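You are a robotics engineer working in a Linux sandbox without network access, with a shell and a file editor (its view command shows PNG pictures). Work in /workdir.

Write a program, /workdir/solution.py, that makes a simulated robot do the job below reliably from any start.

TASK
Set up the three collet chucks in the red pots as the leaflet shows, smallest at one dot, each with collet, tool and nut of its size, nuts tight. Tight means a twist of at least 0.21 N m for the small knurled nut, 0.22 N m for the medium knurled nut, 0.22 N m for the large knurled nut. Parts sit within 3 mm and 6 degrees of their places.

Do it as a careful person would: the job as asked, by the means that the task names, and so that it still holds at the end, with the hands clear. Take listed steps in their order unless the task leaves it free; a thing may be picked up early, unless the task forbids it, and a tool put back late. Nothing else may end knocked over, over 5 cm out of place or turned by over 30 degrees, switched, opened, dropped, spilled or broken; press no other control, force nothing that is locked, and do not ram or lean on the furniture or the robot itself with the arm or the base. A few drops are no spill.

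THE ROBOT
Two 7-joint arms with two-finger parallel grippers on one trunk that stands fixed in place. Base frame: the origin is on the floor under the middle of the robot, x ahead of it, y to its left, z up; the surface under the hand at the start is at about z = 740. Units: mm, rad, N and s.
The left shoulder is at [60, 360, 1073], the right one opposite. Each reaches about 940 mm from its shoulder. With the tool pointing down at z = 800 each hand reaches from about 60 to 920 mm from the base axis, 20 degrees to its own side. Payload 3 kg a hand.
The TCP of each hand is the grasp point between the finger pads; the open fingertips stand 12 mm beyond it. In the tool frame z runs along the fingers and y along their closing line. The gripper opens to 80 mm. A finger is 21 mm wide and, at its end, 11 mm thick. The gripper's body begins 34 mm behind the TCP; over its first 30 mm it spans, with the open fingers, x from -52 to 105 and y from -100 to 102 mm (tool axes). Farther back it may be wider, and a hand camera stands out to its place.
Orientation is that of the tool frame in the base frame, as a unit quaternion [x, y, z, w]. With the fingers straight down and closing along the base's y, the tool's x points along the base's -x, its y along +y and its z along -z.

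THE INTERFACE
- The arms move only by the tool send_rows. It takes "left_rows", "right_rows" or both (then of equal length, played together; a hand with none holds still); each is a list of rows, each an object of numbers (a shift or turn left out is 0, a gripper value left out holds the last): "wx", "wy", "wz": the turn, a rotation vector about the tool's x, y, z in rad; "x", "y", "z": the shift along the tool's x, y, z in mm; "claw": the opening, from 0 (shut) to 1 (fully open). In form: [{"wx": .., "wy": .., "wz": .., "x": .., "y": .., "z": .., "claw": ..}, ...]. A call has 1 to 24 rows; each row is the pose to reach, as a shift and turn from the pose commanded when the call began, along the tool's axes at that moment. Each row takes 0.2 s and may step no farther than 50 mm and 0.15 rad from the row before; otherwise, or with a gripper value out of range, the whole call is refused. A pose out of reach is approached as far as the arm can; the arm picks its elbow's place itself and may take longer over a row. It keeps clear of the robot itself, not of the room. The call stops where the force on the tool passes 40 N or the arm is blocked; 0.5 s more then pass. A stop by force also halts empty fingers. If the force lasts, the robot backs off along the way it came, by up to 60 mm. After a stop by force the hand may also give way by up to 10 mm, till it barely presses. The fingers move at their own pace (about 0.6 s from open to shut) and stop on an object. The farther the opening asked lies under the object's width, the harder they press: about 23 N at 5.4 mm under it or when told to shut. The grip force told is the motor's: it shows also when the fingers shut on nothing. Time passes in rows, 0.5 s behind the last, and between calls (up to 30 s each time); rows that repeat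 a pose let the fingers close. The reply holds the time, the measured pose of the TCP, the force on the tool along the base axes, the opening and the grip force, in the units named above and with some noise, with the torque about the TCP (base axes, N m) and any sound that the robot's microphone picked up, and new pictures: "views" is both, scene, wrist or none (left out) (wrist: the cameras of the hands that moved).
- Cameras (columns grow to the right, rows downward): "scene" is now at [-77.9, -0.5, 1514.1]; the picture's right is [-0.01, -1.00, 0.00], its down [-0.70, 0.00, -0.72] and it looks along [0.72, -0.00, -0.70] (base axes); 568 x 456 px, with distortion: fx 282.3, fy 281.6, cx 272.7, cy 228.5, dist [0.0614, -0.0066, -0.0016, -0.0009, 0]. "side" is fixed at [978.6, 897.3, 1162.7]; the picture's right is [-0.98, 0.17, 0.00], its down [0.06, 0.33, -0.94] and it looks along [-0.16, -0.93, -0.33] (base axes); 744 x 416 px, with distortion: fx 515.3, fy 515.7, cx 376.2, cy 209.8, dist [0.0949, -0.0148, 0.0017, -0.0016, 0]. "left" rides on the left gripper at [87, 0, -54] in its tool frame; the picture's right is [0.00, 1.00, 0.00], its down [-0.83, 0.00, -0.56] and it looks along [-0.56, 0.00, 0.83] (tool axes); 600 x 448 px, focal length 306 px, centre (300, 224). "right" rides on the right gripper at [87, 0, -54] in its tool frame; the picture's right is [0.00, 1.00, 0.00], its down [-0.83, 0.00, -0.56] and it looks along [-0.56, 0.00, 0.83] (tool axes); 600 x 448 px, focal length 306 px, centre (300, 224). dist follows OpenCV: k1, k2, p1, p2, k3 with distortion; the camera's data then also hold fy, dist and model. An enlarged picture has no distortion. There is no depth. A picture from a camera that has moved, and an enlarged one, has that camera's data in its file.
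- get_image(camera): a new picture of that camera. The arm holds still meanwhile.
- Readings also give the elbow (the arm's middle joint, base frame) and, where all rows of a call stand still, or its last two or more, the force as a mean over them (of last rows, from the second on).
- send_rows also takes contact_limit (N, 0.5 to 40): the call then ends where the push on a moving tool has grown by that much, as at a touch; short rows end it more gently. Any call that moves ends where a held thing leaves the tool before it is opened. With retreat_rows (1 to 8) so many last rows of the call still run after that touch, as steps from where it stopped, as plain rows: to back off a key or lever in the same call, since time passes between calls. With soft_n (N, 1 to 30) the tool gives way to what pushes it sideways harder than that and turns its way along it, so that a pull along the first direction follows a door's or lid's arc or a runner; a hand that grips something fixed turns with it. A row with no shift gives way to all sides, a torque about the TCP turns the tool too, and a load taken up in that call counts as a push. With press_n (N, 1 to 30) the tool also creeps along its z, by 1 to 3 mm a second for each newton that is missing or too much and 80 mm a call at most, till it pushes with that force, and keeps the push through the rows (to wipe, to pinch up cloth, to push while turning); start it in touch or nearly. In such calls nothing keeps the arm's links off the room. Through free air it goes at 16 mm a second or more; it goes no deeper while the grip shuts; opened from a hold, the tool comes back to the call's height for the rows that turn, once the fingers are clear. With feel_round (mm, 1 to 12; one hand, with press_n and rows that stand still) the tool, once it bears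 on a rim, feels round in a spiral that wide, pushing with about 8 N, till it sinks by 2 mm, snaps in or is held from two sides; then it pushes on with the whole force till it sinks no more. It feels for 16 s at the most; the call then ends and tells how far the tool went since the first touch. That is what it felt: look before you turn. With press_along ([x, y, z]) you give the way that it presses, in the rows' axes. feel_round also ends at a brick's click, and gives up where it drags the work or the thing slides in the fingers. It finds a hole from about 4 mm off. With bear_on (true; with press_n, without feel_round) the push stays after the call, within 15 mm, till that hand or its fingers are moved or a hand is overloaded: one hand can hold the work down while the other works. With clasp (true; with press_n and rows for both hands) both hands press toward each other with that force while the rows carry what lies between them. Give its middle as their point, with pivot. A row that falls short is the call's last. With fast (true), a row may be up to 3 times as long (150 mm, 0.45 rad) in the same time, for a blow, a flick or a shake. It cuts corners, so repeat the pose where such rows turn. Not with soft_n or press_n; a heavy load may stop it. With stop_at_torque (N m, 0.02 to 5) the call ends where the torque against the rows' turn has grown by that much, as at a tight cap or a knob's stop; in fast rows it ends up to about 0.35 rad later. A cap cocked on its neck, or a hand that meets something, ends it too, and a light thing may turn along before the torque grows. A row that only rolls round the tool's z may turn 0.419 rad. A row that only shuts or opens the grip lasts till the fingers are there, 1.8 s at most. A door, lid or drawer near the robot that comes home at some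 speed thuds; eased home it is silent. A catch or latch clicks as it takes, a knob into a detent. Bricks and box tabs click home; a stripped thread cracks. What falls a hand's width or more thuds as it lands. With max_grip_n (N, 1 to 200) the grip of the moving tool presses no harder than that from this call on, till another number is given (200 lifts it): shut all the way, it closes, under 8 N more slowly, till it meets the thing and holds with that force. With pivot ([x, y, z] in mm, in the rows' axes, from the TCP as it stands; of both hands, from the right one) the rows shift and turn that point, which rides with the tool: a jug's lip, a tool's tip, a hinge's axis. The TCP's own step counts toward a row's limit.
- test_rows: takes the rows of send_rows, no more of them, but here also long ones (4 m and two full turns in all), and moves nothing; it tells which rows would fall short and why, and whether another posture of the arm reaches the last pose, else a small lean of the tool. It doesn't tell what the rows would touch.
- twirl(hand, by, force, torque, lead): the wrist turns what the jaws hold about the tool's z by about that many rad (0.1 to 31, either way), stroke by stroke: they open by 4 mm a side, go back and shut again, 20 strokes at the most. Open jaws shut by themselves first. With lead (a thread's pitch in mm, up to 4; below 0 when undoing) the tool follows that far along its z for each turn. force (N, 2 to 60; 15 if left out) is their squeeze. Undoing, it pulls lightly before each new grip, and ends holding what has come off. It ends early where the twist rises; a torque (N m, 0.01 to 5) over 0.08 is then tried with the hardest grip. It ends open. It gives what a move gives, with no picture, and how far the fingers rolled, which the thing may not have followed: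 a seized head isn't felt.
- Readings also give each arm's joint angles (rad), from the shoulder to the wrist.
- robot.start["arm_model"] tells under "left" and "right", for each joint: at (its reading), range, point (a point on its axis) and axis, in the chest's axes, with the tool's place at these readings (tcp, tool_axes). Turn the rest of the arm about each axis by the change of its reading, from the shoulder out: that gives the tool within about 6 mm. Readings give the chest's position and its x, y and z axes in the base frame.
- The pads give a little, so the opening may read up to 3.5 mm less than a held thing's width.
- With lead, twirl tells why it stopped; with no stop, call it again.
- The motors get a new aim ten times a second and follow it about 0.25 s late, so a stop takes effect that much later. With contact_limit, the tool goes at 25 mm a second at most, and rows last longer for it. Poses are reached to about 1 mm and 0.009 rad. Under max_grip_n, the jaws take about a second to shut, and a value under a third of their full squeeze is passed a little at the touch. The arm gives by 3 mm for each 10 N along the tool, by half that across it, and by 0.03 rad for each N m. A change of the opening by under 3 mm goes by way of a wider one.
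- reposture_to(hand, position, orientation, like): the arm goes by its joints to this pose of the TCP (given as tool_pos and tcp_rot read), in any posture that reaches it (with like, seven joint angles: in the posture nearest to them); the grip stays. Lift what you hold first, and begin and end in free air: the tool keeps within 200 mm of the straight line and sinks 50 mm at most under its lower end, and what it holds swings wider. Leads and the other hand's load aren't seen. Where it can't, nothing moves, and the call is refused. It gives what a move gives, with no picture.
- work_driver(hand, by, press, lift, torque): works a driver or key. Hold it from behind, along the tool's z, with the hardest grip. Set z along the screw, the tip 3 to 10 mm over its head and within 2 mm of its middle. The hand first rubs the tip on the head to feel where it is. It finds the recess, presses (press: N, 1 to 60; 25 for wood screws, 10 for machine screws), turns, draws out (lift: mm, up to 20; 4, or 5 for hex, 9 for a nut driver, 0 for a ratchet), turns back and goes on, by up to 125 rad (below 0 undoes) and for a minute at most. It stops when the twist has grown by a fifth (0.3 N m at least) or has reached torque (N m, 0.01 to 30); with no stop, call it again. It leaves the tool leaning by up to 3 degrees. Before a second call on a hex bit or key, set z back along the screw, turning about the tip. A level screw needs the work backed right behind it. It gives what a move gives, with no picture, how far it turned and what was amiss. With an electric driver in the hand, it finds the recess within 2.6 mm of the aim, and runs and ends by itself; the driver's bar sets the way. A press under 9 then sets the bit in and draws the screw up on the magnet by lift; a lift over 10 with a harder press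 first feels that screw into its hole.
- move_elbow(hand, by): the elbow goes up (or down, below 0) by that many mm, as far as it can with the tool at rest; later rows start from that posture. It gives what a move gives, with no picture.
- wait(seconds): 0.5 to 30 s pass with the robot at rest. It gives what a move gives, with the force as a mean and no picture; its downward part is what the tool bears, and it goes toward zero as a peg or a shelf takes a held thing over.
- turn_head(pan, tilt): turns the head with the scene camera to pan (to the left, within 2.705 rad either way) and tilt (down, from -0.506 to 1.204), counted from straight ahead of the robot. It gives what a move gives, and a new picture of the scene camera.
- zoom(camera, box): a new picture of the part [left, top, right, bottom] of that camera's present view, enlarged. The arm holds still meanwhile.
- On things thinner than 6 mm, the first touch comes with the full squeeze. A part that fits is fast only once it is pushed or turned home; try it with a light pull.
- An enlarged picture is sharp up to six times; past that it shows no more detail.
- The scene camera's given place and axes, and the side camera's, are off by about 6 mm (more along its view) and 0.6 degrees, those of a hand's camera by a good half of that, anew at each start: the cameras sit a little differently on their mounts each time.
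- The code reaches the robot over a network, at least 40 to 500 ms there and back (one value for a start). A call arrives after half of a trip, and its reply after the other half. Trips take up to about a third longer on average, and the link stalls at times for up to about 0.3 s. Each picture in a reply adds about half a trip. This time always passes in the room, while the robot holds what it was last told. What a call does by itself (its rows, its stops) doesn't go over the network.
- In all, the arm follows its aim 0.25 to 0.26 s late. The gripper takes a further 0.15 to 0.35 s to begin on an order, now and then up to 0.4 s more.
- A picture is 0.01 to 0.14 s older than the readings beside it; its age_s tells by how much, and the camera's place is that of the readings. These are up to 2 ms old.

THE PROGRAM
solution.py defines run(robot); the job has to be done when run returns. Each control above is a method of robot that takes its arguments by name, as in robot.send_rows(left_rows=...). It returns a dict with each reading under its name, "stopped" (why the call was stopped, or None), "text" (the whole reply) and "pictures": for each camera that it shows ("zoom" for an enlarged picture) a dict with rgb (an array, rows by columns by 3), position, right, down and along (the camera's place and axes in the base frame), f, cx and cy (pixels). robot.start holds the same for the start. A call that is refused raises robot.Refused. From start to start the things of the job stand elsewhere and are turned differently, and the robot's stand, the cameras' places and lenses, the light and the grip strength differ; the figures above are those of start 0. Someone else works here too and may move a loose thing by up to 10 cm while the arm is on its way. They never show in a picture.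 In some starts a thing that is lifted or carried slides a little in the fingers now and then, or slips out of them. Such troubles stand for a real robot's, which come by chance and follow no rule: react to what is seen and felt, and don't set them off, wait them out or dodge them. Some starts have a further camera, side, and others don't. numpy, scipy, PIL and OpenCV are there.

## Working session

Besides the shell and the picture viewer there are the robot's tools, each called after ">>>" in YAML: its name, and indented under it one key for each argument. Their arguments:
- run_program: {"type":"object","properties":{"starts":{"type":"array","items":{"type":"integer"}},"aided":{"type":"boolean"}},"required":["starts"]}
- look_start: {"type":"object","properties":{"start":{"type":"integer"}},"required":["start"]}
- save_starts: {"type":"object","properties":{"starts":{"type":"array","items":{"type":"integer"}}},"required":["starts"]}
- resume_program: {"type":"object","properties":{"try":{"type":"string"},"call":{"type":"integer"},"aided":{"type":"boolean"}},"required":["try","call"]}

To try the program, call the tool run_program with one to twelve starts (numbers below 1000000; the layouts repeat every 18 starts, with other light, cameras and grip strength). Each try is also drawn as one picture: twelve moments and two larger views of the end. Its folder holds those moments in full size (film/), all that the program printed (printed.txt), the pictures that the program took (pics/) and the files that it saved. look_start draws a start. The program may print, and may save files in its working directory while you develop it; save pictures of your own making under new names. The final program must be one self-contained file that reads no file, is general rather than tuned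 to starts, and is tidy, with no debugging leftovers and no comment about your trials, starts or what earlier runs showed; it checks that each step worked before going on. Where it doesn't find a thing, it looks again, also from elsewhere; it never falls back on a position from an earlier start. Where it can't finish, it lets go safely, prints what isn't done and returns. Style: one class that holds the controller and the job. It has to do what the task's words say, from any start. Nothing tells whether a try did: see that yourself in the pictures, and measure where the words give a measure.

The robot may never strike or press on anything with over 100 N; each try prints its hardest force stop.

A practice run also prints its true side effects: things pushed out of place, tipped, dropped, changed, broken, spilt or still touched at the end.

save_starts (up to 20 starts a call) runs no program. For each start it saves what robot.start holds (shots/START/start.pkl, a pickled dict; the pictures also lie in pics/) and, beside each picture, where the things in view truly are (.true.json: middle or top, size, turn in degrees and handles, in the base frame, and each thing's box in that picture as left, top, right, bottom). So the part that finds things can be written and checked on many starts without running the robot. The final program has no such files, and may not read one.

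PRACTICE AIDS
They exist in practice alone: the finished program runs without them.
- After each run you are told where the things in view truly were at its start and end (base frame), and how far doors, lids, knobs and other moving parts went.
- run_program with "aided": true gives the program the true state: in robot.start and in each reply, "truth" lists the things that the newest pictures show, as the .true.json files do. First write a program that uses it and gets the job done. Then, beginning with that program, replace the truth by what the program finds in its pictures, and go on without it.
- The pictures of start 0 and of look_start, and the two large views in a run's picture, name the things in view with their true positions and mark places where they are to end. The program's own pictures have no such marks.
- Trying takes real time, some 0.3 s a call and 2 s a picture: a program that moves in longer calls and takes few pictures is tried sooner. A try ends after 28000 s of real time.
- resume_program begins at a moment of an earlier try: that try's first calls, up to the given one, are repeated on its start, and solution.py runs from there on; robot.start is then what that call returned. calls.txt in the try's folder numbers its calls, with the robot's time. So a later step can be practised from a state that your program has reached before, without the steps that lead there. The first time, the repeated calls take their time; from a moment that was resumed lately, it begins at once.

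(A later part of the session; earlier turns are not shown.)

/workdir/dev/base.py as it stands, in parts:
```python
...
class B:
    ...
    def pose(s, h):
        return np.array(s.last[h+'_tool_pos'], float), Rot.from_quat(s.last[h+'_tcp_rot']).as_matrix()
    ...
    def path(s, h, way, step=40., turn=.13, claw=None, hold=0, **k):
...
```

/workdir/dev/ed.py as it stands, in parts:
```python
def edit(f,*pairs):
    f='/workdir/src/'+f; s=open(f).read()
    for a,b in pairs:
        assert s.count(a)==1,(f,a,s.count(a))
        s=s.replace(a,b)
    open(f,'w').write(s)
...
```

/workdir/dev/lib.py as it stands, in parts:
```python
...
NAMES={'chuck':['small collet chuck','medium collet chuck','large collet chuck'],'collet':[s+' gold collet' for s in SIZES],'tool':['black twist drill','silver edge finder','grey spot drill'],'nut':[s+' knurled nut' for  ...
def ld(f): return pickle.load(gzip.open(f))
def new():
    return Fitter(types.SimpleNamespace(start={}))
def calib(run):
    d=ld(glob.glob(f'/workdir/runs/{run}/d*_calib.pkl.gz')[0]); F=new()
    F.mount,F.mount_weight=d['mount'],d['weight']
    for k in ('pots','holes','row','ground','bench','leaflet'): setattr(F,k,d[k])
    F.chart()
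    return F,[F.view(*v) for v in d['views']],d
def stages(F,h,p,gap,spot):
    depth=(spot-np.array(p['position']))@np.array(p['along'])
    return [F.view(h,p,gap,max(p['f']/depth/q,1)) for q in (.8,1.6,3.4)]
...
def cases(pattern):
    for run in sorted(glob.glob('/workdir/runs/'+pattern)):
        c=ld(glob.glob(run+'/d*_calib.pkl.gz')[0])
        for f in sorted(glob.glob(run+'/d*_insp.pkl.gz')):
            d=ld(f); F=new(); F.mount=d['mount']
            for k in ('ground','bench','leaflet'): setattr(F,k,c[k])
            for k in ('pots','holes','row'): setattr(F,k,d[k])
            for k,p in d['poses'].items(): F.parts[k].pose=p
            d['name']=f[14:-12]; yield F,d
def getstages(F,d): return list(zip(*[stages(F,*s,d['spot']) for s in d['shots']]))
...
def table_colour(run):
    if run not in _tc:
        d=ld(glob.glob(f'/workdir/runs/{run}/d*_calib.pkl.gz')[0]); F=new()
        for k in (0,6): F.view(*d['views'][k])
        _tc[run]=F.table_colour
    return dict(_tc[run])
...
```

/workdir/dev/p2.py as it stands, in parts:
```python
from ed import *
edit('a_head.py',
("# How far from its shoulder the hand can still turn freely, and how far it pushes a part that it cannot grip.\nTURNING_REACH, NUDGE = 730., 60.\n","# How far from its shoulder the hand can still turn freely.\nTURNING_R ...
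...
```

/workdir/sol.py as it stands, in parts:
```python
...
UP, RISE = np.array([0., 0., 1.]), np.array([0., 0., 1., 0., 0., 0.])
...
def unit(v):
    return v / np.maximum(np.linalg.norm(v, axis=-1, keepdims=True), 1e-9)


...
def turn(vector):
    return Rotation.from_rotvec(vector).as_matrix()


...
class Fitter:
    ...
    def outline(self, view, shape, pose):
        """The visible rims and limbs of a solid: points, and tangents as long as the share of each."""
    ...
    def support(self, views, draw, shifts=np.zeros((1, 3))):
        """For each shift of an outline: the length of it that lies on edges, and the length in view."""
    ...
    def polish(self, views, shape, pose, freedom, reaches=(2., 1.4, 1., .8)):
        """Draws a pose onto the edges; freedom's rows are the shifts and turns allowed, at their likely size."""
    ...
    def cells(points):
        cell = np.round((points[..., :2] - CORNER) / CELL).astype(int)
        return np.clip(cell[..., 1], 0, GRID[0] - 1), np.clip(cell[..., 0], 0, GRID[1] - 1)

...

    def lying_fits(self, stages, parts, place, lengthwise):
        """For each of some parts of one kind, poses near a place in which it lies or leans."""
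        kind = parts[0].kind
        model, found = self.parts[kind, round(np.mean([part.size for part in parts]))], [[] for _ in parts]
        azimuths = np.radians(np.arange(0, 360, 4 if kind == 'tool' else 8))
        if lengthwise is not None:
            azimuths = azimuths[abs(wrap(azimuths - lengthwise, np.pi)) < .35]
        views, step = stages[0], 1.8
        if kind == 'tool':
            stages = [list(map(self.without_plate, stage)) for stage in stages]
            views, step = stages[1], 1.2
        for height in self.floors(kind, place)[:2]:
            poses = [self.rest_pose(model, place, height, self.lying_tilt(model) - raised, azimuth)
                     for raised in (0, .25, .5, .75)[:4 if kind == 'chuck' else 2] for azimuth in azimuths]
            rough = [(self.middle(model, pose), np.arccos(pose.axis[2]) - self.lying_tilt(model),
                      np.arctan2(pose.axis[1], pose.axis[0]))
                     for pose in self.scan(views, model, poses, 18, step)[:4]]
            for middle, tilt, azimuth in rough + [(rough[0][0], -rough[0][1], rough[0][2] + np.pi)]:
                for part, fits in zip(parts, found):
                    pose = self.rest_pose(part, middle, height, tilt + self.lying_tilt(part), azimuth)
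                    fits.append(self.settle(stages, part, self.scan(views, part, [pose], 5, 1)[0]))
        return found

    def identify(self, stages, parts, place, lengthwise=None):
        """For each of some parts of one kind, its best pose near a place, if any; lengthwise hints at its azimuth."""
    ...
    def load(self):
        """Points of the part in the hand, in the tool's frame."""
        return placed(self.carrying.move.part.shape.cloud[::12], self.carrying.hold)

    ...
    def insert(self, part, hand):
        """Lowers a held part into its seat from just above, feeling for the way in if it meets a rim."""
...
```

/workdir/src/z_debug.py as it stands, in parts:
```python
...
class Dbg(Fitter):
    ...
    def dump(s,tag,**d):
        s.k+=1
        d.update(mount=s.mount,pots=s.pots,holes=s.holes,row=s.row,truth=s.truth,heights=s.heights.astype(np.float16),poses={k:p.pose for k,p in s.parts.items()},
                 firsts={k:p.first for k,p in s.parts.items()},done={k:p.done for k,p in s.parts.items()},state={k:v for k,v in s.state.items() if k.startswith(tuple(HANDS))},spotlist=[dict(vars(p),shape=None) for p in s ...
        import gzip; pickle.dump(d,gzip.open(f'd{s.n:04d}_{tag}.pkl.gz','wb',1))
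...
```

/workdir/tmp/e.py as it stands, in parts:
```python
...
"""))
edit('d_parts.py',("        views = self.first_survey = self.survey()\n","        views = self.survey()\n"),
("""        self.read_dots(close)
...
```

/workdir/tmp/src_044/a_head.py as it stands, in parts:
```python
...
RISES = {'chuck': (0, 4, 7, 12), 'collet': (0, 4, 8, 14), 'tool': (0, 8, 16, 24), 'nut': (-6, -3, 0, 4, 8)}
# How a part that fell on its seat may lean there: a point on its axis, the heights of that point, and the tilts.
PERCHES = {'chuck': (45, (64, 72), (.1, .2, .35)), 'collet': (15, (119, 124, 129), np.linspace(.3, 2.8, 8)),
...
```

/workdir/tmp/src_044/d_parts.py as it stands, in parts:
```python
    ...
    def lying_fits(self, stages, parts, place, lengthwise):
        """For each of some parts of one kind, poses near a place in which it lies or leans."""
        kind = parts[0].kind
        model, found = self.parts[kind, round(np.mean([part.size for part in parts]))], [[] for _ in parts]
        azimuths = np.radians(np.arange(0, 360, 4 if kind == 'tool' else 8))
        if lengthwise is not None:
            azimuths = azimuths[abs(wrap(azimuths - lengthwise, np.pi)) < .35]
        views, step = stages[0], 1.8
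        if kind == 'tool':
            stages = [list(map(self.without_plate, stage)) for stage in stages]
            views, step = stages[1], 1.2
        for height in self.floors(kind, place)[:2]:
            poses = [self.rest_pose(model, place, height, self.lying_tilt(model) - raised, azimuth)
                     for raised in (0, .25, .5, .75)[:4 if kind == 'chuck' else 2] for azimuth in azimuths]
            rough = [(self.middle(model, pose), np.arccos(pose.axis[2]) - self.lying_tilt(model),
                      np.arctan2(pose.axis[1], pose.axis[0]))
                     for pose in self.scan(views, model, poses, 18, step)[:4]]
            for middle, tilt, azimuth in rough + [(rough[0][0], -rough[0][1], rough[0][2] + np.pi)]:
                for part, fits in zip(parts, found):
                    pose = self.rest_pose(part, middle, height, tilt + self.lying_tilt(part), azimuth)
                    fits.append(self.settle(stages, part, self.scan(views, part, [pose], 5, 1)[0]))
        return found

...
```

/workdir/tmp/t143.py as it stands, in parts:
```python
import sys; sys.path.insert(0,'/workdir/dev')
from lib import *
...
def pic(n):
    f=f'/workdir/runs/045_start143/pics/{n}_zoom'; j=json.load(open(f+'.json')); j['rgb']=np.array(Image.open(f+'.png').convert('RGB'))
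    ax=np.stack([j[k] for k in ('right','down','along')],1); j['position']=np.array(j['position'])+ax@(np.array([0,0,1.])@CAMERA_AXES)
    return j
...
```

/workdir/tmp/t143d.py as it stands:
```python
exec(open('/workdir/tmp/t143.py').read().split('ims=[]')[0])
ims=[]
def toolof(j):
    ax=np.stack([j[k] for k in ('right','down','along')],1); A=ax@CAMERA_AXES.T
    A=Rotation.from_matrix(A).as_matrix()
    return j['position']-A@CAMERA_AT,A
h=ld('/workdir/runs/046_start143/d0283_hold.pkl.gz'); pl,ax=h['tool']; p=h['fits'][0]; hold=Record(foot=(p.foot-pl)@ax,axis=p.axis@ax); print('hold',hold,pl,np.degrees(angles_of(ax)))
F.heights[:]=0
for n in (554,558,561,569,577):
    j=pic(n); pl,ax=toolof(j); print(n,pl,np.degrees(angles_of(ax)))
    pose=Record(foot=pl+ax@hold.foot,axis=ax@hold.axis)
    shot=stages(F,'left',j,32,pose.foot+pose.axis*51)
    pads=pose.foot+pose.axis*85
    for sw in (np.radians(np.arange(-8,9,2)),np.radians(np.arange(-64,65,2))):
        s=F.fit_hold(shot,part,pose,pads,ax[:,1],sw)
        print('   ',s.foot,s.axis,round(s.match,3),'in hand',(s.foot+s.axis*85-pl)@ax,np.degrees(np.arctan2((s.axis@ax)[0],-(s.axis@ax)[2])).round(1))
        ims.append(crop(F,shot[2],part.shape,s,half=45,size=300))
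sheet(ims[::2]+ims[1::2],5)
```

```bash
cd /workdir; export OMP_NUM_THREADS=1 OPENBLAS_NUM_THREADS=1; cat dev/ed.py; python3 - <<'E'
import sys; sys.path.insert(0,'/workdir/dev')
from ed import *
edit('d_parts.py',("""                     for raised in (0, .25, .5, .75)[:4 if kind == 'chuck' else 2] for azimuth in azimuths]""","""                     for raised in PROPS[kind] for azimuth in azimuths]"""))
edit('a_head.py',("""# How a part that fell on its seat""","""# By how much a lying part may be propped up on something; a chuck also balances level on the rim of its flange.
PROPS = {'chuck': (-.27, 0, .25, .5, .75), 'collet': (0, .25), 'tool': (0, .25), 'nut': (0, .25)}
# How a part that fell on its seat"""))
E
./build.sh; timeout 200 python3 tmp/t143.py | grep '^('
cat > tmp/holdtest.py <<'E'
import sys; sys.path.insert(0,'/workdir/dev')
from lib import *
out=[]
for pat in ('04[0-6]*','03[4-9]*','029*'):
  for run in sorted(glob.glob('/workdir/runs/'+pat)):
    for f in sorted(glob.glob(run+'/d*_hold.pkl.gz'))[:7]:
        d=ld(f)
        if d['key'][0]!='chuck': break
        pl,ax=d['tool']; s=d['fits'][1]; a=s.axis@ax; t=d['truth'].get(NAMES['chuck'][d['key'][1]])
        p=d['fits'][0]; b=p.axis@ax
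        out.append((f,d['key'][1],np.degrees(np.arctan2(a[0],-a[2])),np.degrees(np.arctan2(b[0],-b[2])),s.match,(d['pads']-p.foot)@p.axis,
            np.linalg.norm(s.foot+s.axis*51.2-t['centre']) if t else -1, np.degrees(np.arccos(s.axis[2]))-t['tilt'] if t else 0))
pickle.dump(out,open('/workdir/tmp/holdlist.pkl','wb'))
A=np.array([o[1:] for o in out]); print(len(A))
for lo,hi in ((-180,-60),(-60,-20),(-20,12),(12,25),(25,50),(50,80),(80,180)):
    m=(A[:,1]>=lo)&(A[:,1]<hi); k=m&(A[:,5]>=0)
    if m.any(): print(lo,hi,m.sum(),'match',np.percentile(A[m,3],[0,50]),'err',np.percentile(A[k,5],[50,90,100]) if k.any() else '','tilt',np.percentile(abs(A[k,6]),[50,90,100]) if k.any() else '','swung>3:',(abs(A[m,1]-A[m,2])>3).sum())
E
timeout 500 python3 tmp/holdtest.py
```

```text
def edit(f,*pairs):
    f='/workdir/src/'+f; s=open(f).read()
    for a,b in pairs:
        assert s.count(a)==1,(f,a,s.count(a))
        s=s.replace(a,b)
    open(f,'w').write(s)
def between(f,a,b,new):
    f='/workdir/src/'+f; s=open(f).read(); i=s.index(a); j=s.index(b,i) if b else len(s)
    open(f,'w').write(s[:i]+new+s[j:])
(589, 595) [358.71 430.79 761.92] [-0.36  0.93  0.  ] 0.38478813065262363 104.83273639119604 [81.66 85.78 88.69  0.  ] 0.02223562219009021 True
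(668, 676) [358.6  430.96 762.09] [-0.37  0.93  0.01] 0.3856546431267566 107.01441158453584 [75.12 78.58 81.28  0.  ] 0.004411181151755112 True
(682, 688) [358.95 430.95 763.  ] [-0.37  0.93  0.  ] 0.35205755711202597 87.46677516796942 [78.07 83.55 88.49  0.  ] 0.016542998606016057 True
344
-180 -60 8 match [0.29 0.39] err [1.15 1.82 1.89] tilt [0.54 1.49 3.13] swung>3: 2
-60 -20 27 match [0.33 0.4 ] err [0.94 1.54 2.9 ] tilt [0.7  2.51 3.07] swung>3: 7
-20 12 282 match [0.31 0.45] err [0.64 1.03 2.64] tilt [0.33 0.61 0.97] swung>3: 1
25 50 6 match [0.33 0.36] err [1.4  2.27 2.71] tilt [0.56 1.84 3.01] swung>3: 3
50 80 14 match [0.34 0.41] err [1.11 2.95 6.42] tilt [0.8  4.48 7.16] swung>3: 5
80 180 7 match [0.49 0.51] err [0.54 0.88 1.02] tilt [0.19 0.34 0.35] swung>3: 0
```

```bash
cd /workdir; export OMP_NUM_THREADS=1 OPENBLAS_NUM_THREADS=1; cat > tmp/holdtest2.py <<'E'
import sys; sys.path.insert(0,'/workdir/dev')
from lib import *
L=[o for o in pickle.load(open('/workdir/tmp/holdlist.pkl','rb')) if not -20<o[2]<12 and o[6]>=0]
L=L[int(sys.argv[1])::2]
def cands(self,shot,part,pose,pads,closing,swings):
    tried, freedom, aside = [], np.zeros((4, 6)), unit(np.cross(closing, UP))
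    shifts = np.array([UP * z + aside * x for z in np.arange(-14, 3.1) for x in np.arange(-4, 4.1)])
    for angle in swings:
        swing = turn(closing * angle)
        swung = Record(foot=pads + swing @ (pose.foot - pads), axis=swing @ pose.axis)
        found, total = self.support(shot[1:2], lambda view: self.outline(view, part.shape, swung), shifts)
        merit = found / total - np.linalg.norm(shifts * (.006, .006, .002), axis=1) - .06 * abs(angle)
        tried.append(Record(foot=swung.foot + shifts[merit.argmax()], axis=swung.axis, merit=merit.max()))
    freedom[:3, :3], freedom[3, 3:] = (UP, closing * .5, aside * .5), closing * .02 * (len(swings) > 1)
    fits = [pose] + sorted(tried, key=lambda pose: -pose.merit)[:12]
    for view in shot[1:]:
        fits = [self.polish([view], part.shape, fit, freedom, (1.6, 1.)) for fit in fits]
    return fits
res=[]
for o in L:
    f=o[0]; d=ld(f); F=new(); F.mount=d['mount']; F.heights=d['heights'].astype(np.float32); F.table_colour=table_colour(f.split('/')[3])
    part=F.parts[d['key']]; s=d['fits'][1]; p0=d['fits'][0]; pl,ax=d['tool']; t=d['truth'][NAMES['chuck'][d['key'][1]]]
    shot=stages(F,*d['shots'][0],p0.foot+p0.axis*51); pads=s.foot+s.axis*o[5]
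    for a in (0,-7,7,-13,13):
        R=turn(ax[:,1]*np.radians(a)); pose=Record(foot=pads+R@(s.foot-pads),axis=R@s.axis)
        fits=cands(F,shot,part,pose,pads,ax[:,1],np.radians(np.arange(-24,25,2)))
        res.append((f[14:],o[2],a,[(q.match,np.linalg.norm(q.foot+q.axis*51.2-t['centre']),np.degrees(np.arccos(min(q.axis[2],1)))-t['tilt']) for q in fits]))
pickle.dump(res,open(f'/workdir/tmp/ht{sys.argv[1]}.pkl','wb'))
E
(timeout 500 python3 tmp/holdtest2.py 0 & timeout 500 python3 tmp/holdtest2.py 1; wait); cat > tmp/ht3.py <<'E'
import pickle,numpy as np
R=pickle.load(open('/workdir/tmp/ht0.pkl','rb'))+pickle.load(open('/workdir/tmp/ht1.pkl','rb'))
print(len(R))
for n in (3,5,8,12):
    E=[]
    for f,sl,a,c in R:
        c=np.array(c[:n+1]); m=c[:,0].copy(); m[0]+=.02; E.append((*c[m.argmax()],a))
    E=np.array(E); print(n,'bad>2.5',(E[:,1]>2.5).sum(),'bad>3.5',(E[:,1]>3.5).sum(),'tilt>4',(abs(E[:,2])>4).sum(),'mean',E[:,1].mean().round(2),[(a,((E[:,3]==a)&(E[:,1]>3.5)).sum()) for a in (0,-7,7,-13,13)])
for f,sl,a,c in R:
    c=np.array(c); m=c[:,0].copy(); m[0]+=.02
    if c[m[:4].argmax(),1]>3.5: print(f,round(sl),a,c[m[:4].argmax()].round(2),c[m.argmax()].round(2),m.argmax())
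E
python3 tmp/ht3.py
```

```text
310
3 bad>2.5 28 bad>3.5 9 tilt>4 12 mean 1.19 [(0, np.int64(2)), (-7, np.int64(2)), (7, np.int64(2)), (-13, np.int64(2)), (13, np.int64(1))]
5 bad>2.5 29 bad>3.5 6 tilt>4 12 mean 1.15 [(0, np.int64(1)), (-7, np.int64(1)), (7, np.int64(2)), (-13, np.int64(1)), (13, np.int64(1))]
8 bad>2.5 29 bad>3.5 6 tilt>4 11 mean 1.17 [(0, np.int64(1)), (-7, np.int64(1)), (7, np.int64(2)), (-13, np.int64(1)), (13, np.int64(1))]
12 bad>2.5 29 bad>3.5 6 tilt>4 11 mean 1.17 [(0, np.int64(1)), (-7, np.int64(1)), (7, np.int64(2)), (-13, np.int64(1)), (13, np.int64(1))]
034_start60/d0196_hold.pkl.gz 66 7 [ 0.41  5.44 -9.01] [ 0.41  5.44 -9.01] 0
036_start6/d0191_hold.pkl.gz 65 0 [0.34 5.73 7.25] [ 0.4   0.89 -0.66] 5
036_start6/d0199_hold.pkl.gz 70 -7 [ 0.37  7.25 10.19] [0.41 0.44 0.07] 4
036_start6/d0199_hold.pkl.gz 70 -13 [ 0.37  7.25 10.19] [0.41 0.44 0.07] 4
034_start60/d0191_hold.pkl.gz 78 0 [0.42 6.48 7.2 ] [0.42 6.48 7.2 ] 0
034_start60/d0191_hold.pkl.gz 78 -7 [0.42 6.51 7.39] [0.42 6.51 7.39] 3
034_start60/d0191_hold.pkl.gz 78 7 [0.42 6.51 7.39] [0.42 6.51 7.39] 3
034_start60/d0191_hold.pkl.gz 78 -13 [0.42 6.51 7.39] [0.42 6.51 7.39] 3
034_start60/d0191_hold.pkl.gz 78 13 [0.42 6.51 7.39] [0.42 6.51 7.39] 3
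```

```bash
cd /workdir; export OMP_NUM_THREADS=1 OPENBLAS_NUM_THREADS=1; cat > tmp/t143e.py <<'E'
exec(open('/workdir/tmp/t143d.py').read().split('for n in (554')[0])
exec('def cands'+open('/workdir/tmp/holdtest2.py').read().split('def cands')[1].split('res=[]')[0])
rng=np.random.default_rng(0)
for n in (558,561,569,577):
    j=pic(n); pl,ax=toolof(j); row=[]
    shot=stages(F,'left',j,32,pl+ax@(hold.foot+hold.axis*51))
    for sl,x in ((40,0),(40.5,.4),(39.5,-.4),(41,.8),(42.3,3.1)):
        a=np.array([np.sin(np.radians(sl)),0,-np.cos(np.radians(sl))]); pads=pl+ax@np.array([x,0,3.25]); pose=Record(foot=pads-ax@a*85,axis=ax@a)
        for play in (8,14):
            c=cands(F,shot,part,pose,pads,ax[:,1],np.radians(np.arange(-play,play+1,2))); m=np.array([q.match for q in c]); m[0]+=.02
            S=[np.degrees(np.arctan2((q.axis@ax)[0],-(q.axis@ax)[2])) for q in c]
            row.append(f'{play}:'+'/'.join(f'{S[m[:k+1].argmax()]:.0f}' for k in (3,6,12))+f'({m.max():.2f})')
    print(n,*row)
print(pose, [(round(s),round(q.match,2)) for s,q in zip(S,c)])
E
timeout 300 python3 tmp/t143e.py | tail -5
```

```text
558 8:34/33/33(0.36) 14:34/33/33(0.36) 8:33/33/33(0.35) 14:33/33/31(0.38) 8:40/34/31(0.38) 14:40/34/31(0.38) 8:33/33/33(0.35) 14:33/33/33(0.35) 8:41/41/41(0.34) 14:41/41/41(0.34)
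561 8:34/33/33(0.40) 14:34/33/33(0.40) 8:42/33/33(0.36) 14:42/33/33(0.36) 8:42/42/42(0.36) 14:42/42/42(0.36) 8:33/33/33(0.36) 14:33/33/33(0.36) 8:41/41/41(0.35) 14:41/41/41(0.35)
569 8:34/34/34(0.33) 14:34/34/34(0.33) 8:33/33/33(0.36) 14:33/33/30(0.38) 8:42/31/31(0.34) 14:42/31/31(0.34) 8:33/33/33(0.36) 14:33/32/32(0.43) 8:42/33/33(0.33) 14:42/32/32(0.42)
577 8:31/33/33(0.32) 14:31/33/33(0.32) 8:32/32/32(0.38) 14:32/32/32(0.38) 8:31/31/31(0.27) 14:31/31/29(0.38) 8:32/32/32(0.37) 14:32/31/31(0.43) 8:42/42/42(0.33) 14:42/32/32(0.37)
namespace(foot=array([519.31, -43.44, 827.97]), axis=array([-0.,  0.,  1.])) [(41, np.float64(0.28)), (42, np.float64(0.33)), (39, np.float64(0.29)), (42, np.float64(0.33)), (31, np.float64(0.25)), (32, np.float64(0.37)), (37, np.float64(0.22)), (33, np.float64(0.33)), (36, np.float64(0.17)), (46, np.float64(0.24)), (54, np.float64(0.23)), (29, np.float64(0.29)), (54, np.float64(0.19))]
```

```bash
cd /workdir; export OMP_NUM_THREADS=1 OPENBLAS_NUM_THREADS=1; cat > tmp/t143f.py <<'E'
exec(open('/workdir/tmp/t143d.py').read().split('for n in (554')[0])
def fit(self,shot,part,pose,pads,closing,swings,N=3,scan=1,first=1,step=1.,reach=(1.6,1.)):
    tried, freedom, aside = [], np.zeros((4, 6)), unit(np.cross(closing, UP))
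    shifts = np.array([UP * z + aside * x for z in np.arange(-14, 3.1) for x in np.arange(-4, 4.1,step)])
    for angle in swings:
        swing = turn(closing * angle)
        swung = Record(foot=pads + swing @ (pose.foot - pads), axis=swing @ pose.axis)
        found, total = self.support(shot[scan:scan+1], lambda view: self.outline(view, part.shape, swung), shifts)
        merit = found / total - np.linalg.norm(shifts * (.006, .006, .002), axis=1) - .06 * abs(angle)
        tried.append(Record(foot=swung.foot + shifts[merit.argmax()], axis=swung.axis, merit=merit.max()))
    freedom[:3, :3], freedom[3, 3:] = (UP, closing * .5, aside * .5), closing * .02 * (len(swings) > 1)
    fits = [pose] + sorted(tried, key=lambda pose: -pose.merit)[:N]
    for view in shot[first:]:
        fits = [self.polish([view], part.shape, fit, freedom, reach) for fit in fits]
    return max(fits, key=lambda fit: fit.match + .02 * (fit is fits[0]))
V={'now':(8,{}),'N8p12':(12,dict(N=8)),'N6 first0':(12,dict(N=6,first=0)),'N6 scan0':(12,dict(N=6,scan=0)),'N6 half':(12,dict(N=6,step=.5)),'N6 third':(12,dict(N=6,step=1/3)),'N3 half':(12,dict(N=3,step=.5)),'N6 reach':(12,dict(N=6,reach=(3,1.6,1.)))}
if __name__=='__main__':
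  out={k:[] for k in V}
  for n in (558,561,569,577):
    j=pic(n); pl,ax=toolof(j); row=[]
    shot=stages(F,'left',j,32,pl+ax@(hold.foot+hold.axis*51))
    for sl,x in ((40,0),(40.5,.4),(39.5,-.4),(41,.8),(42.3,3.1)):
        a=np.array([np.sin(np.radians(sl)),0,-np.cos(np.radians(sl))]); pads=pl+ax@np.array([x,0,3.25]); pose=Record(foot=pads-ax@a*85,axis=ax@a)
        for k,(play,o) in V.items():
            q=fit(F,shot,part,pose,pads,ax[:,1],np.radians(np.arange(-play,play+1,2)),**o)
            out[k].append((np.degrees(np.arctan2((q.axis@ax)[0],-(q.axis@ax)[2])),q.match))
  for k,v in out.items(): v=np.array(v); print(f'{k:10}',v[:,0].round().astype(int),v[:,1].mean().round(3))
E
timeout 400 python3 tmp/t143f.py | tail -8
```

```text
now        [34 33 40 33 41 34 42 42 33 41 34 33 42 33 42 31 32 31 32 42] 0.333
N8p12      [33 33 31 33 41 33 33 42 33 41 34 30 31 32 32 33 32 29 31 32] 0.367
N6 first0  [31 33 34 33 42 33 33 42 33 42 33 33 32 32 32 42 33 33 31 31] 0.377
N6 scan0   [34 34 34 33 41 33 33 33 33 41 34 34 34 34 34 32 32 33 33 41] 0.338
N6 half    [33 33 33 33 41 33 33 42 33 33 32 33 31 32 32 31 32 31 31 42] 0.366
N6 third   [33 33 33 33 33 33 33 33 33 33 33 33 31 32 32 32 32 32 31 32] 0.382
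N3 half    [34 33 33 33 41 42 34 42 33 42 32 33 42 42 42 31 32 31 33 42] 0.336
N6 reach   [33 33 33 33 33 33 33 42 33 33 33 33 32 32 32 42 32 42 32 31] 0.379
```

```bash
cd /workdir; export OMP_NUM_THREADS=1 OPENBLAS_NUM_THREADS=1; cat > tmp/holdtest4.py <<'E'
import sys; sys.path.insert(0,'/workdir/dev')
from lib import *
exec('def fit'+open('/workdir/tmp/t143f.py').read().split('def fit')[1].split("V={")[0])
fs=[o[0] for o in pickle.load(open('/workdir/tmp/holdlist.pkl','rb')) if not -20<o[2]<12 and o[6]>=0]
allf=[f for pat in ('04[1-3]*','03[678]*') for f in sorted(glob.glob(f'/workdir/runs/{pat}/d*_hold.pkl.gz'))]
fs+=allf[::2]
res=[]
for f in fs[int(sys.argv[1])::2]:
    d=ld(f); t=d['truth'].get(NAMES[d['key'][0]][d['key'][1]])
    if not t: continue
    F=new(); F.mount=d['mount']; F.heights=d['heights'].astype(np.float32); F.table_colour=table_colour(f.split('/')[3])
    part=F.parts[d['key']]; p0=d['fits'][0]; pl,ax=d['tool']; L=part.shape.length/2
    shot=stages(F,*d['shots'][0],p0.foot+p0.axis*L); sw=d['swings']; r=[]
    sw2=np.radians(np.arange(min(np.degrees(sw[0]),-12),max(np.degrees(sw[-1]),12)+1,2)) if part.kind=='chuck' else sw
    for s,o in ((sw,{}),(sw2,dict(N=6,step=1/3))):
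        t0=time.process_time(); q=fit(F,shot,part,p0,d['pads'],ax[:,1],s,**o)
        r+=[np.linalg.norm(q.foot+q.axis*L-t['centre']),q.match,np.linalg.norm(q.foot-p0.foot)>2.2 or np.linalg.norm(q.axis-p0.axis)>.035,time.process_time()-t0]
    res.append((f[14:],part.kind,r))
pickle.dump(res,open(f'/workdir/tmp/hu{sys.argv[1]}.pkl','wb'))
E
(timeout 560 python3 tmp/holdtest4.py 0 & timeout 560 python3 tmp/holdtest4.py 1; wait); python3 - <<'E'
import pickle,numpy as np
np.set_printoptions(precision=2,suppress=True,linewidth=200)
R=pickle.load(open('/workdir/tmp/hu0.pkl','rb'))+pickle.load(open('/workdir/tmp/hu1.pkl','rb'))
for k in ('chuck','collet','tool','nut'):
    A=np.array([r[2] for r in R if r[1]==k],float); print(k,len(A),A.mean(0),(A[:,[0,4]]>2.5).sum(0),A[:,[3,7]].max(0))
for f,k,r in R:
    if abs(r[0]-r[4])>1 or r[2]!=r[6]: print(f,k,np.array(r,float))
E
```

```text
chuck 189 [0.92 0.43 0.17 0.09 0.94 0.43 0.19 0.18] [7 8] [0.2  0.32]
collet 65 [0.77 0.52 0.03 0.04 0.75 0.53 0.03 0.07] [1 1] [0.06 0.09]
tool 69 [2.87 0.56 0.19 0.02 2.87 0.55 0.13 0.02] [15 15] [0.02 0.03]
nut 29 [0.93 0.44 0.1  0.05 0.92 0.44 0.1  0.09] [0 0] [0.06 0.1 ]
034_start60/d0196_hold.pkl.gz chuck [7.68 0.38 0.   0.14 1.59 0.42 1.   0.26]
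036_start6/d0191_hold.pkl.gz chuck [2.02 0.35 1.   0.1  5.76 0.36 1.   0.22]
038_start6/d0191_hold.pkl.gz chuck [1.47 0.36 1.   0.15 0.18 0.4  0.   0.28]
041_start20/d0561_hold.pkl.gz collet [2.9  0.5  0.   0.04 2.97 0.52 1.   0.07]
041_start25/d1062_hold.pkl.gz tool [2.67 0.73 1.   0.02 1.4  0.73 0.   0.02]
042_start34/d0498_hold.pkl.gz tool [1.7  0.72 1.   0.01 1.95 0.73 0.   0.01]
043_start35/d0294_hold.pkl.gz chuck [5.69 0.32 1.   0.17 0.42 0.44 1.   0.3 ]
036_start6/d0196_hold.pkl.gz chuck [0.38 0.41 1.   0.13 5.2  0.37 1.   0.25]
036_start6/d0261_hold.pkl.gz chuck [2.04 0.39 1.   0.08 1.01 0.44 1.   0.18]
037_start87/d0840_hold.pkl.gz tool [13.88  0.5   1.    0.02 14.97  0.48  1.    0.02]
037_start9/d0325_hold.pkl.gz collet [2.43 0.41 1.   0.05 0.47 0.53 0.   0.08]
038_start84/d0796_hold.pkl.gz tool [10.48  0.48  1.    0.02  9.27  0.36  1.    0.02]
038_start84/d1195_hold.pkl.gz tool [10.83  0.37  1.    0.02 12.81  0.35  1.    0.02]
036_start6/d0196_hold.pkl.gz chuck [0.38 0.41 1.   0.12 5.2  0.37 1.   0.19]
037_start59/d0153_hold.pkl.gz chuck [1.13 0.37 0.   0.13 5.98 0.39 1.   0.25]
038_start6/d0195_hold.pkl.gz chuck [3.05 0.39 0.   0.13 0.25 0.38 0.   0.24]
029_start46/d0319_hold.pkl.gz chuck [1.9  0.41 1.   0.12 0.77 0.47 1.   0.21]
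037_start59/d0153_hold.pkl.gz chuck [1.13 0.37 0.   0.14 5.98 0.39 1.   0.26]
037_start75/d0448_hold.pkl.gz tool [2.17 0.86 1.   0.02 1.67 0.82 0.   0.02]
037_start87/d0834_hold.pkl.gz tool [ 8.6   0.57  1.    0.02 10.56  0.56  1.    0.01]
037_start87/d0853_hold.pkl.gz tool [25.17  0.44  1.    0.02 21.14  0.45  0.    0.01]
038_start43/d0186_hold.pkl.gz chuck [1.01 0.4  0.   0.05 1.14 0.41 1.   0.11]
038_start6/d0195_hold.pkl.gz chuck [3.05 0.39 0.   0.09 0.25 0.38 0.   0.17]
```

```bash
cd /workdir; export OMP_NUM_THREADS=1 OPENBLAS_NUM_THREADS=1; cat > tmp/holdtest5.py <<'E'
import sys; sys.path.insert(0,'/workdir/dev')
from lib import *
exec('def fit'+open('/workdir/tmp/t143f.py').read().split('def fit')[1].split("V={")[0].replace("return max(fits, key=lambda fit: fit.match + .02 * (fit is fits[0]))","return fits"))
fs=[o[0] for o in pickle.load(open('/workdir/tmp/holdlist.pkl','rb')) if not -20<o[2]<12 and o[6]>=0]
res=[]; rng=np.random.default_rng(int(sys.argv[1]))
for f in fs[int(sys.argv[1])::2]:
    d=ld(f); t=d['truth'].get(NAMES[d['key'][0]][d['key'][1]])
    F=new(); F.mount=d['mount']; F.heights=d['heights'].astype(np.float32); F.table_colour=table_colour(f.split('/')[3])
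    part=F.parts[d['key']]; p0=d['fits'][0]; pl,ax=d['tool']; L=part.shape.length/2
    shot=stages(F,*d['shots'][0],p0.foot+p0.axis*L); sw=d['swings']; h=(d['pads']-p0.foot)@p0.axis
    sw2=np.radians(np.arange(min(np.degrees(sw[0]),-12),max(np.degrees(sw[-1]),12)+1,2))
    for k in range(5):
        R=turn(ax[:,1]*np.radians(rng.normal()*2*(k>0))); pads=d['pads']+rng.normal(size=3)*.3*(k>0); p=Record(foot=pads-R@p0.axis*h,axis=R@p0.axis)
        r=[np.array([(q.match,np.linalg.norm(q.foot+q.axis*L-t['centre']),*((q.foot+q.axis*h-pads)@np.c_[unit(np.cross(ax[:,1],UP)),UP])) for q in fit(F,shot,part,p,pads,ax[:,1],s,**o)]) for s,o in ((sw,dict(N=10)),(sw2,dict(N=10,step=1/3)))]
        res.append((f[14:],r))
pickle.dump(res,open(f'/workdir/tmp/hv{sys.argv[1]}.pkl','wb'))
E
(timeout 560 python3 tmp/holdtest5.py 0 & timeout 560 python3 tmp/holdtest5.py 1; wait); cat > tmp/hv.py <<'E'
import pickle,numpy as np
R=pickle.load(open('/workdir/tmp/hv0.pkl','rb'))+pickle.load(open('/workdir/tmp/hv1.pkl','rb')); print(len(R))
for v in (0,1):
  for N in (3,6,10):
    row=[]
    for k in (0,.005,.01,.02,.03):
        E=[]
        for f,r in R:
            c=r[v][:N+1]; m=c[:,0]-k*np.hypot(c[:,2],c[:,3]/3); m[0]+=.02; E.append(c[m.argmax(),1])
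        E=np.array(E); row.append(f'k{k}: {(E>2.5).sum()}/{(E>4).sum()} {E.mean():.2f}')
    print(v,N,*row,sep='  ')
E
python3 tmp/hv.py
```

```text
310
0  3  k0: 23/8 1.22  k0.005: 22/8 1.21  k0.01: 22/8 1.20  k0.02: 20/8 1.18  k0.03: 19/8 1.16
0  6  k0: 29/9 1.25  k0.005: 24/9 1.21  k0.01: 24/9 1.20  k0.02: 21/8 1.17  k0.03: 20/10 1.19
0  10  k0: 29/12 1.27  k0.005: 24/11 1.22  k0.01: 25/10 1.20  k0.02: 22/9 1.18  k0.03: 21/9 1.19
1  3  k0: 21/8 1.23  k0.005: 22/9 1.24  k0.01: 22/9 1.23  k0.02: 24/11 1.28  k0.03: 21/11 1.27
1  6  k0: 26/13 1.30  k0.005: 24/13 1.27  k0.01: 23/11 1.22  k0.02: 25/13 1.26  k0.03: 24/14 1.26
1  10  k0: 24/10 1.23  k0.005: 22/10 1.20  k0.01: 21/8 1.16  k0.02: 23/9 1.20  k0.03: 21/11 1.21
```

```bash
cd /workdir; export OMP_NUM_THREADS=1 OPENBLAS_NUM_THREADS=1; cat > tmp/lvl.py <<'E'
import sys; sys.path.insert(0,'/workdir/dev')
from lib import *
import re
runs=sorted(glob.glob('/workdir/runs/03[6-9]*')+glob.glob('/workdir/runs/04[0-6]*'))[int(sys.argv[1])::2]
res=[]; t0=time.time()
for run in runs:
    cal=glob.glob(run+'/d*_calib.pkl.gz')
    if not cal: continue
    c=None
    for f in sorted(glob.glob(run+'/d*_insp.pkl.gz')):
        if time.time()-t0>520: break
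        d=ld(f)
        if d['keys'][0][0]!='chuck': break
        near=[(i,t) for i,n in enumerate(NAMES['chuck']) if (t:=d['truth'].get(n)) and np.linalg.norm(np.array(t['centre'][:2])-d['spot'][:2])<35 and t['tilt']>20 and ('chuck',i) in d['keys']]
        if not near: continue
        i,t=near[0]; c=c or ld(cal[0]); F=new(); F.mount=d['mount']; F.table_colour=table_colour(run.split('/')[-1])
        for k in ('ground','bench','leaflet'): setattr(F,k,c[k])
        for k in ('pots','holes','row'): setattr(F,k,d[k])
        F.heights=d['heights'].astype(np.float32)
        parts=[F.parts[k] for k in d['keys']]; j=d['keys'].index(('chuck',i))
        new_=F.identify(getstages(F,d),parts,d['spot'][:2],d['lengthwise'])
        e=lambda p:(np.linalg.norm(p.foot+p.axis*51.2-t['centre']).round(1),round(np.degrees(np.arccos(p.axis[2]))),round(p.match,2)) if p else None
        res.append((f[14:-12],i,t['tilt'],e(d['fits'][j]),e(new_[j]),int(np.argmax([p.merit if p else -1 for p in new_]))==j))
pickle.dump(res,open(f'/workdir/tmp/lv{sys.argv[1]}.pkl','wb'))
E
(timeout 570 python3 tmp/lvl.py 0 & timeout 570 python3 tmp/lvl.py 1; wait); python3 - <<'E'
import pickle,numpy as np
R=pickle.load(open('/workdir/tmp/lv0.pkl','rb'))+pickle.load(open('/workdir/tmp/lv1.pkl','rb')); print(len(R))
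for r in R:
    if not (r[3] and r[4] and r[3][0]<2.5 and r[4][0]<2.5 and r[5] and abs(r[2]-74)<4): print(r[0],r[1],r[2],*[x and [float(y) for y in x] for x in r[3:5]],r[5])
E
```

```text
15
036_start6/d0137 1 76 [1.3, 74.0, 0.36] [1.3, 74.0, 0.36] False
038_start6/d0137 1 76 [1.2, 74.0, 0.38] [1.2, 74.0, 0.38] False
```

```bash
cd /workdir; export OMP_NUM_THREADS=1 OPENBLAS_NUM_THREADS=1; sed -i "s#^runs=.*#runs=sorted(glob.glob('/workdir/runs/02[0-9]*')+glob.glob('/workdir/runs/03[0-8]*')+glob.glob('/workdir/runs/019*'))[int(sys.argv[1])::2]#; s#d\['lengthwise'\]#d.get('lengthwise')#; s#if d\['keys'\]\[0\]\[0\]!='chuck': break#if d['keys'][0][0]!='chuck' or not d['truth']: break#; s#int(np.argmax(\[p.merit if p else -1 for p in new_\]))==j#(int(np.argmax([p.merit if p else -1 for p in new_]))==j,int(np.argmax([p.merit if p else -1 for p in d['fits']]))==j)#" tmp/lvl.py; (timeout 570 python3 tmp/lvl.py 0 & timeout 570 python3 tmp/lvl.py 1; wait); python3 - <<'E'
import pickle,numpy as np
R=pickle.load(open('/workdir/tmp/lv0.pkl','rb'))+pickle.load(open('/workdir/tmp/lv1.pkl','rb')); print(len(R))
for r in R:
    if not (r[3] and r[4] and r[3][0]<2.5 and r[4][0]<2.5 and r[5][0] and abs(r[2]-74)<4): print(r[0],r[1],r[2],*[x and [float(y) for y in x] for x in r[3:5]],r[5])
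E
```

```text
97
019_start11/d0117 0 48 [0.7, 48.0, 0.34] [0.7, 48.0, 0.37] (True, True)
019_start6/d0117 1 76 [1.3, 74.0, 0.3] [1.2, 74.0, 0.37] (False, False)
027_start6/d0137 1 76 [1.2, 74.0, 0.35] [1.2, 74.0, 0.34] (False, False)
029_start50/d0479 2 90 None [0.3, 90.0, 0.46] (True, True)
029_start50/d0490 2 90 None [0.4, 90.0, 0.44] (True, True)
029_start50/d0535 2 90 None [0.1, 90.0, 0.44] (True, True)
029_start50/d0622 2 90 None [0.3, 90.0, 0.46] (True, True)
029_start50/d0633 2 90 [2.9, 81.0, 0.28] [0.5, 90.0, 0.43] (True, True)
036_start6/d0137 1 76 [1.3, 74.0, 0.36] [1.3, 74.0, 0.36] (False, False)
027_start11/d0136 0 48 [1.0, 48.0, 0.38] [1.0, 48.0, 0.38] (True, True)
027_start11/d0337 1 63 None None (True, True)
027_start11/d0406 1 63 [0.4, 62.0, 0.44] [0.4, 62.0, 0.44] (True, True)
027_start11/d0522 1 63 [0.3, 63.0, 0.43] [0.3, 63.0, 0.43] (True, True)
027_start11/d0534 1 63 [0.3, 62.0, 0.4] [0.3, 62.0, 0.39] (True, True)
027_start11/d0546 1 63 [0.4, 63.0, 0.42] [0.4, 63.0, 0.42] (True, True)
027_start11/d0558 1 63 [0.3, 62.0, 0.35] [0.4, 62.0, 0.32] (True, True)
027_start11/d0570 1 63 [0.2, 63.0, 0.42] [0.2, 63.0, 0.42] (True, True)
027_start11/d0582 1 63 None None (True, True)
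027_start11/d0651 1 63 [0.3, 62.0, 0.44] [0.3, 62.0, 0.44] (True, True)
027_start9/d0381 2 91 [0.2, 88.0, 0.4] [0.7, 90.0, 0.45] (True, True)
027_start9/d0450 2 91 None [0.6, 90.0, 0.37] (True, True)
027_start9/d0515 2 91 [0.5, 89.0, 0.44] [0.7, 90.0, 0.45] (True, True)
028_start24/d0135 1 76 [1.3, 74.0, 0.39] [1.3, 74.0, 0.39] (False, False)
028_start29/d0135 0 48 [0.7, 48.0, 0.37] [0.7, 48.0, 0.37] (True, True)
034_start65/d0136 0 48 [0.8, 48.0, 0.36] [0.8, 48.0, 0.36] (True, True)
038_start6/d0137 1 76 [1.2, 74.0, 0.38] [1.2, 74.0, 0.38] (False, False)
```

```bash
cd /workdir; export OMP_NUM_THREADS=1 OPENBLAS_NUM_THREADS=1; cat > tmp/miss.py <<'E'
import sys; sys.path.insert(0,'/workdir/dev')
from lib import *
runs=sorted(glob.glob('/workdir/runs/02[3-9]*')+glob.glob('/workdir/runs/03[0-9]*')+glob.glob('/workdir/runs/04[0-6]*'))[::-1][int(sys.argv[1])::2]
res=[]; t0=time.time(); tot=0
for run in runs:
    cal=glob.glob(run+'/d*_calib.pkl.gz')
    if not cal: continue
    c=None
    for f in sorted(glob.glob(run+'/d*_insp.pkl.gz')):
        if time.time()-t0>1500: break
        d=ld(f); kind=d['keys'][0][0]
        if not d['truth']: break
        near=[(i,t) for i,n in enumerate(NAMES[kind]) if (t:=d['truth'].get(n)) and np.linalg.norm(np.array(t['centre'][:2])-d['spot'][:2])<(20 if kind!='chuck' else 30) and (kind,i) in d['keys'] and t['centre'][2]>700]
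        if not near: continue
        tot+=1
        i,t=near[0]; j=d['keys'].index((kind,i)); F=new(); L=F.parts[kind,i].shape.length/2
        e=lambda p:(float(np.linalg.norm(p.foot+p.axis*L-t['centre']).round(1)),round(np.degrees(np.arccos(min(p.axis[2],1)))),round(float(p.match),2)) if p else None
        if e(d['fits'][j]) and e(d['fits'][j])[0]<3.5: continue
        c=c or ld(cal[0]); F.mount=d['mount']; F.table_colour=table_colour(run.split('/')[-1])
        for k in ('ground','bench','leaflet'): setattr(F,k,c[k])
        for k in ('pots','holes','row'): setattr(F,k,d[k])
        F.heights=d['heights'].astype(np.float32)
        parts=[F.parts[k] for k in d['keys']]
        new_=F.identify(getstages(F,d),parts,d['spot'][:2],d.get('lengthwise'))
        res.append((f[14:-12],kind,i,t['centre'],t['tilt'],round(float(np.linalg.norm(np.array(t['centre'][:2])-d['spot'][:2]))),int(c['ground'][F.cells(np.array(t['centre']))]),e(d['fits'][j]),e(new_[j])))
    pickle.dump((tot,res),open(f'/workdir/tmp/ms{sys.argv[1]}.pkl','wb'))
E
(timeout 570 python3 tmp/miss.py 0 & timeout 570 python3 tmp/miss.py 1; wait); python3 - <<'E'
import pickle,numpy as np
A,B=pickle.load(open('/workdir/tmp/ms0.pkl','rb')),pickle.load(open('/workdir/tmp/ms1.pkl','rb')); R=sorted(A[1]+B[1]); print(A[0]+B[0],len(R))
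for r in R:
    if not (r[-1] and r[-1][0]<3.5): print(*r[:3],[round(x) for x in r[3]],*r[4:7],r[-1])
E
```

```text
2624 115
026_start14/d0950 tool 0 [580, -17, 783] 0 3 11 None
026_start14/d1102 tool 0 [580, -17, 783] 0 2 11 None
026_start14/d1238 tool 0 [580, -17, 783] 0 3 11 (5.3, 0, 0.31)
026_start14/d1373 tool 0 [580, -17, 783] 0 2 11 None
026_start14/d1649 tool 0 [580, -17, 783] 0 6 11 None
026_start14/d1742 tool 0 [580, -17, 783] 0 1 11 None
026_start14/d2048 tool 0 [580, -17, 783] 0 4 11 None
026_start7/d1329 tool 0 [636, 37, 783] 0 18 11 None
027_start11/d0582 chuck 1 [556, 92, 771] 63 6 11 None
027_start3/d1595 nut 0 [604, -52, 761] 0 0 11 None
036_start9/d0855 tool 0 [604, 45, 754] 90 2 11 (3.6, 91, 0.38)
037_start10/d0777 tool 2 [880, -94, 746] 90 1 0 (6.4, 90, 0.49)
038_start10/d1238 tool 0 [620, 190, 871] 0 0 63 None
038_start14/d1667 tool 1 [454, -158, 745] 90 8 0 None
038_start43/d0767 tool 0 [666, 2, 744] 90 1 0 (4.3, 89, 0.5)
040_start9/d0173 tool 2 [776, 203, 746] 90 0 0 (4.7, 90, 0.33)
041_start22/d0836 tool 1 [659, -151, 745] 90 1 0 None
042_start34/d0956 nut 1 [679, 143, 757] 90 1 0 None
043_start35/d1012 nut 0 [516, 149, 895] 65 10 63 None
043_start35/d1044 nut 0 [516, 149, 895] 65 10 63 None
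```

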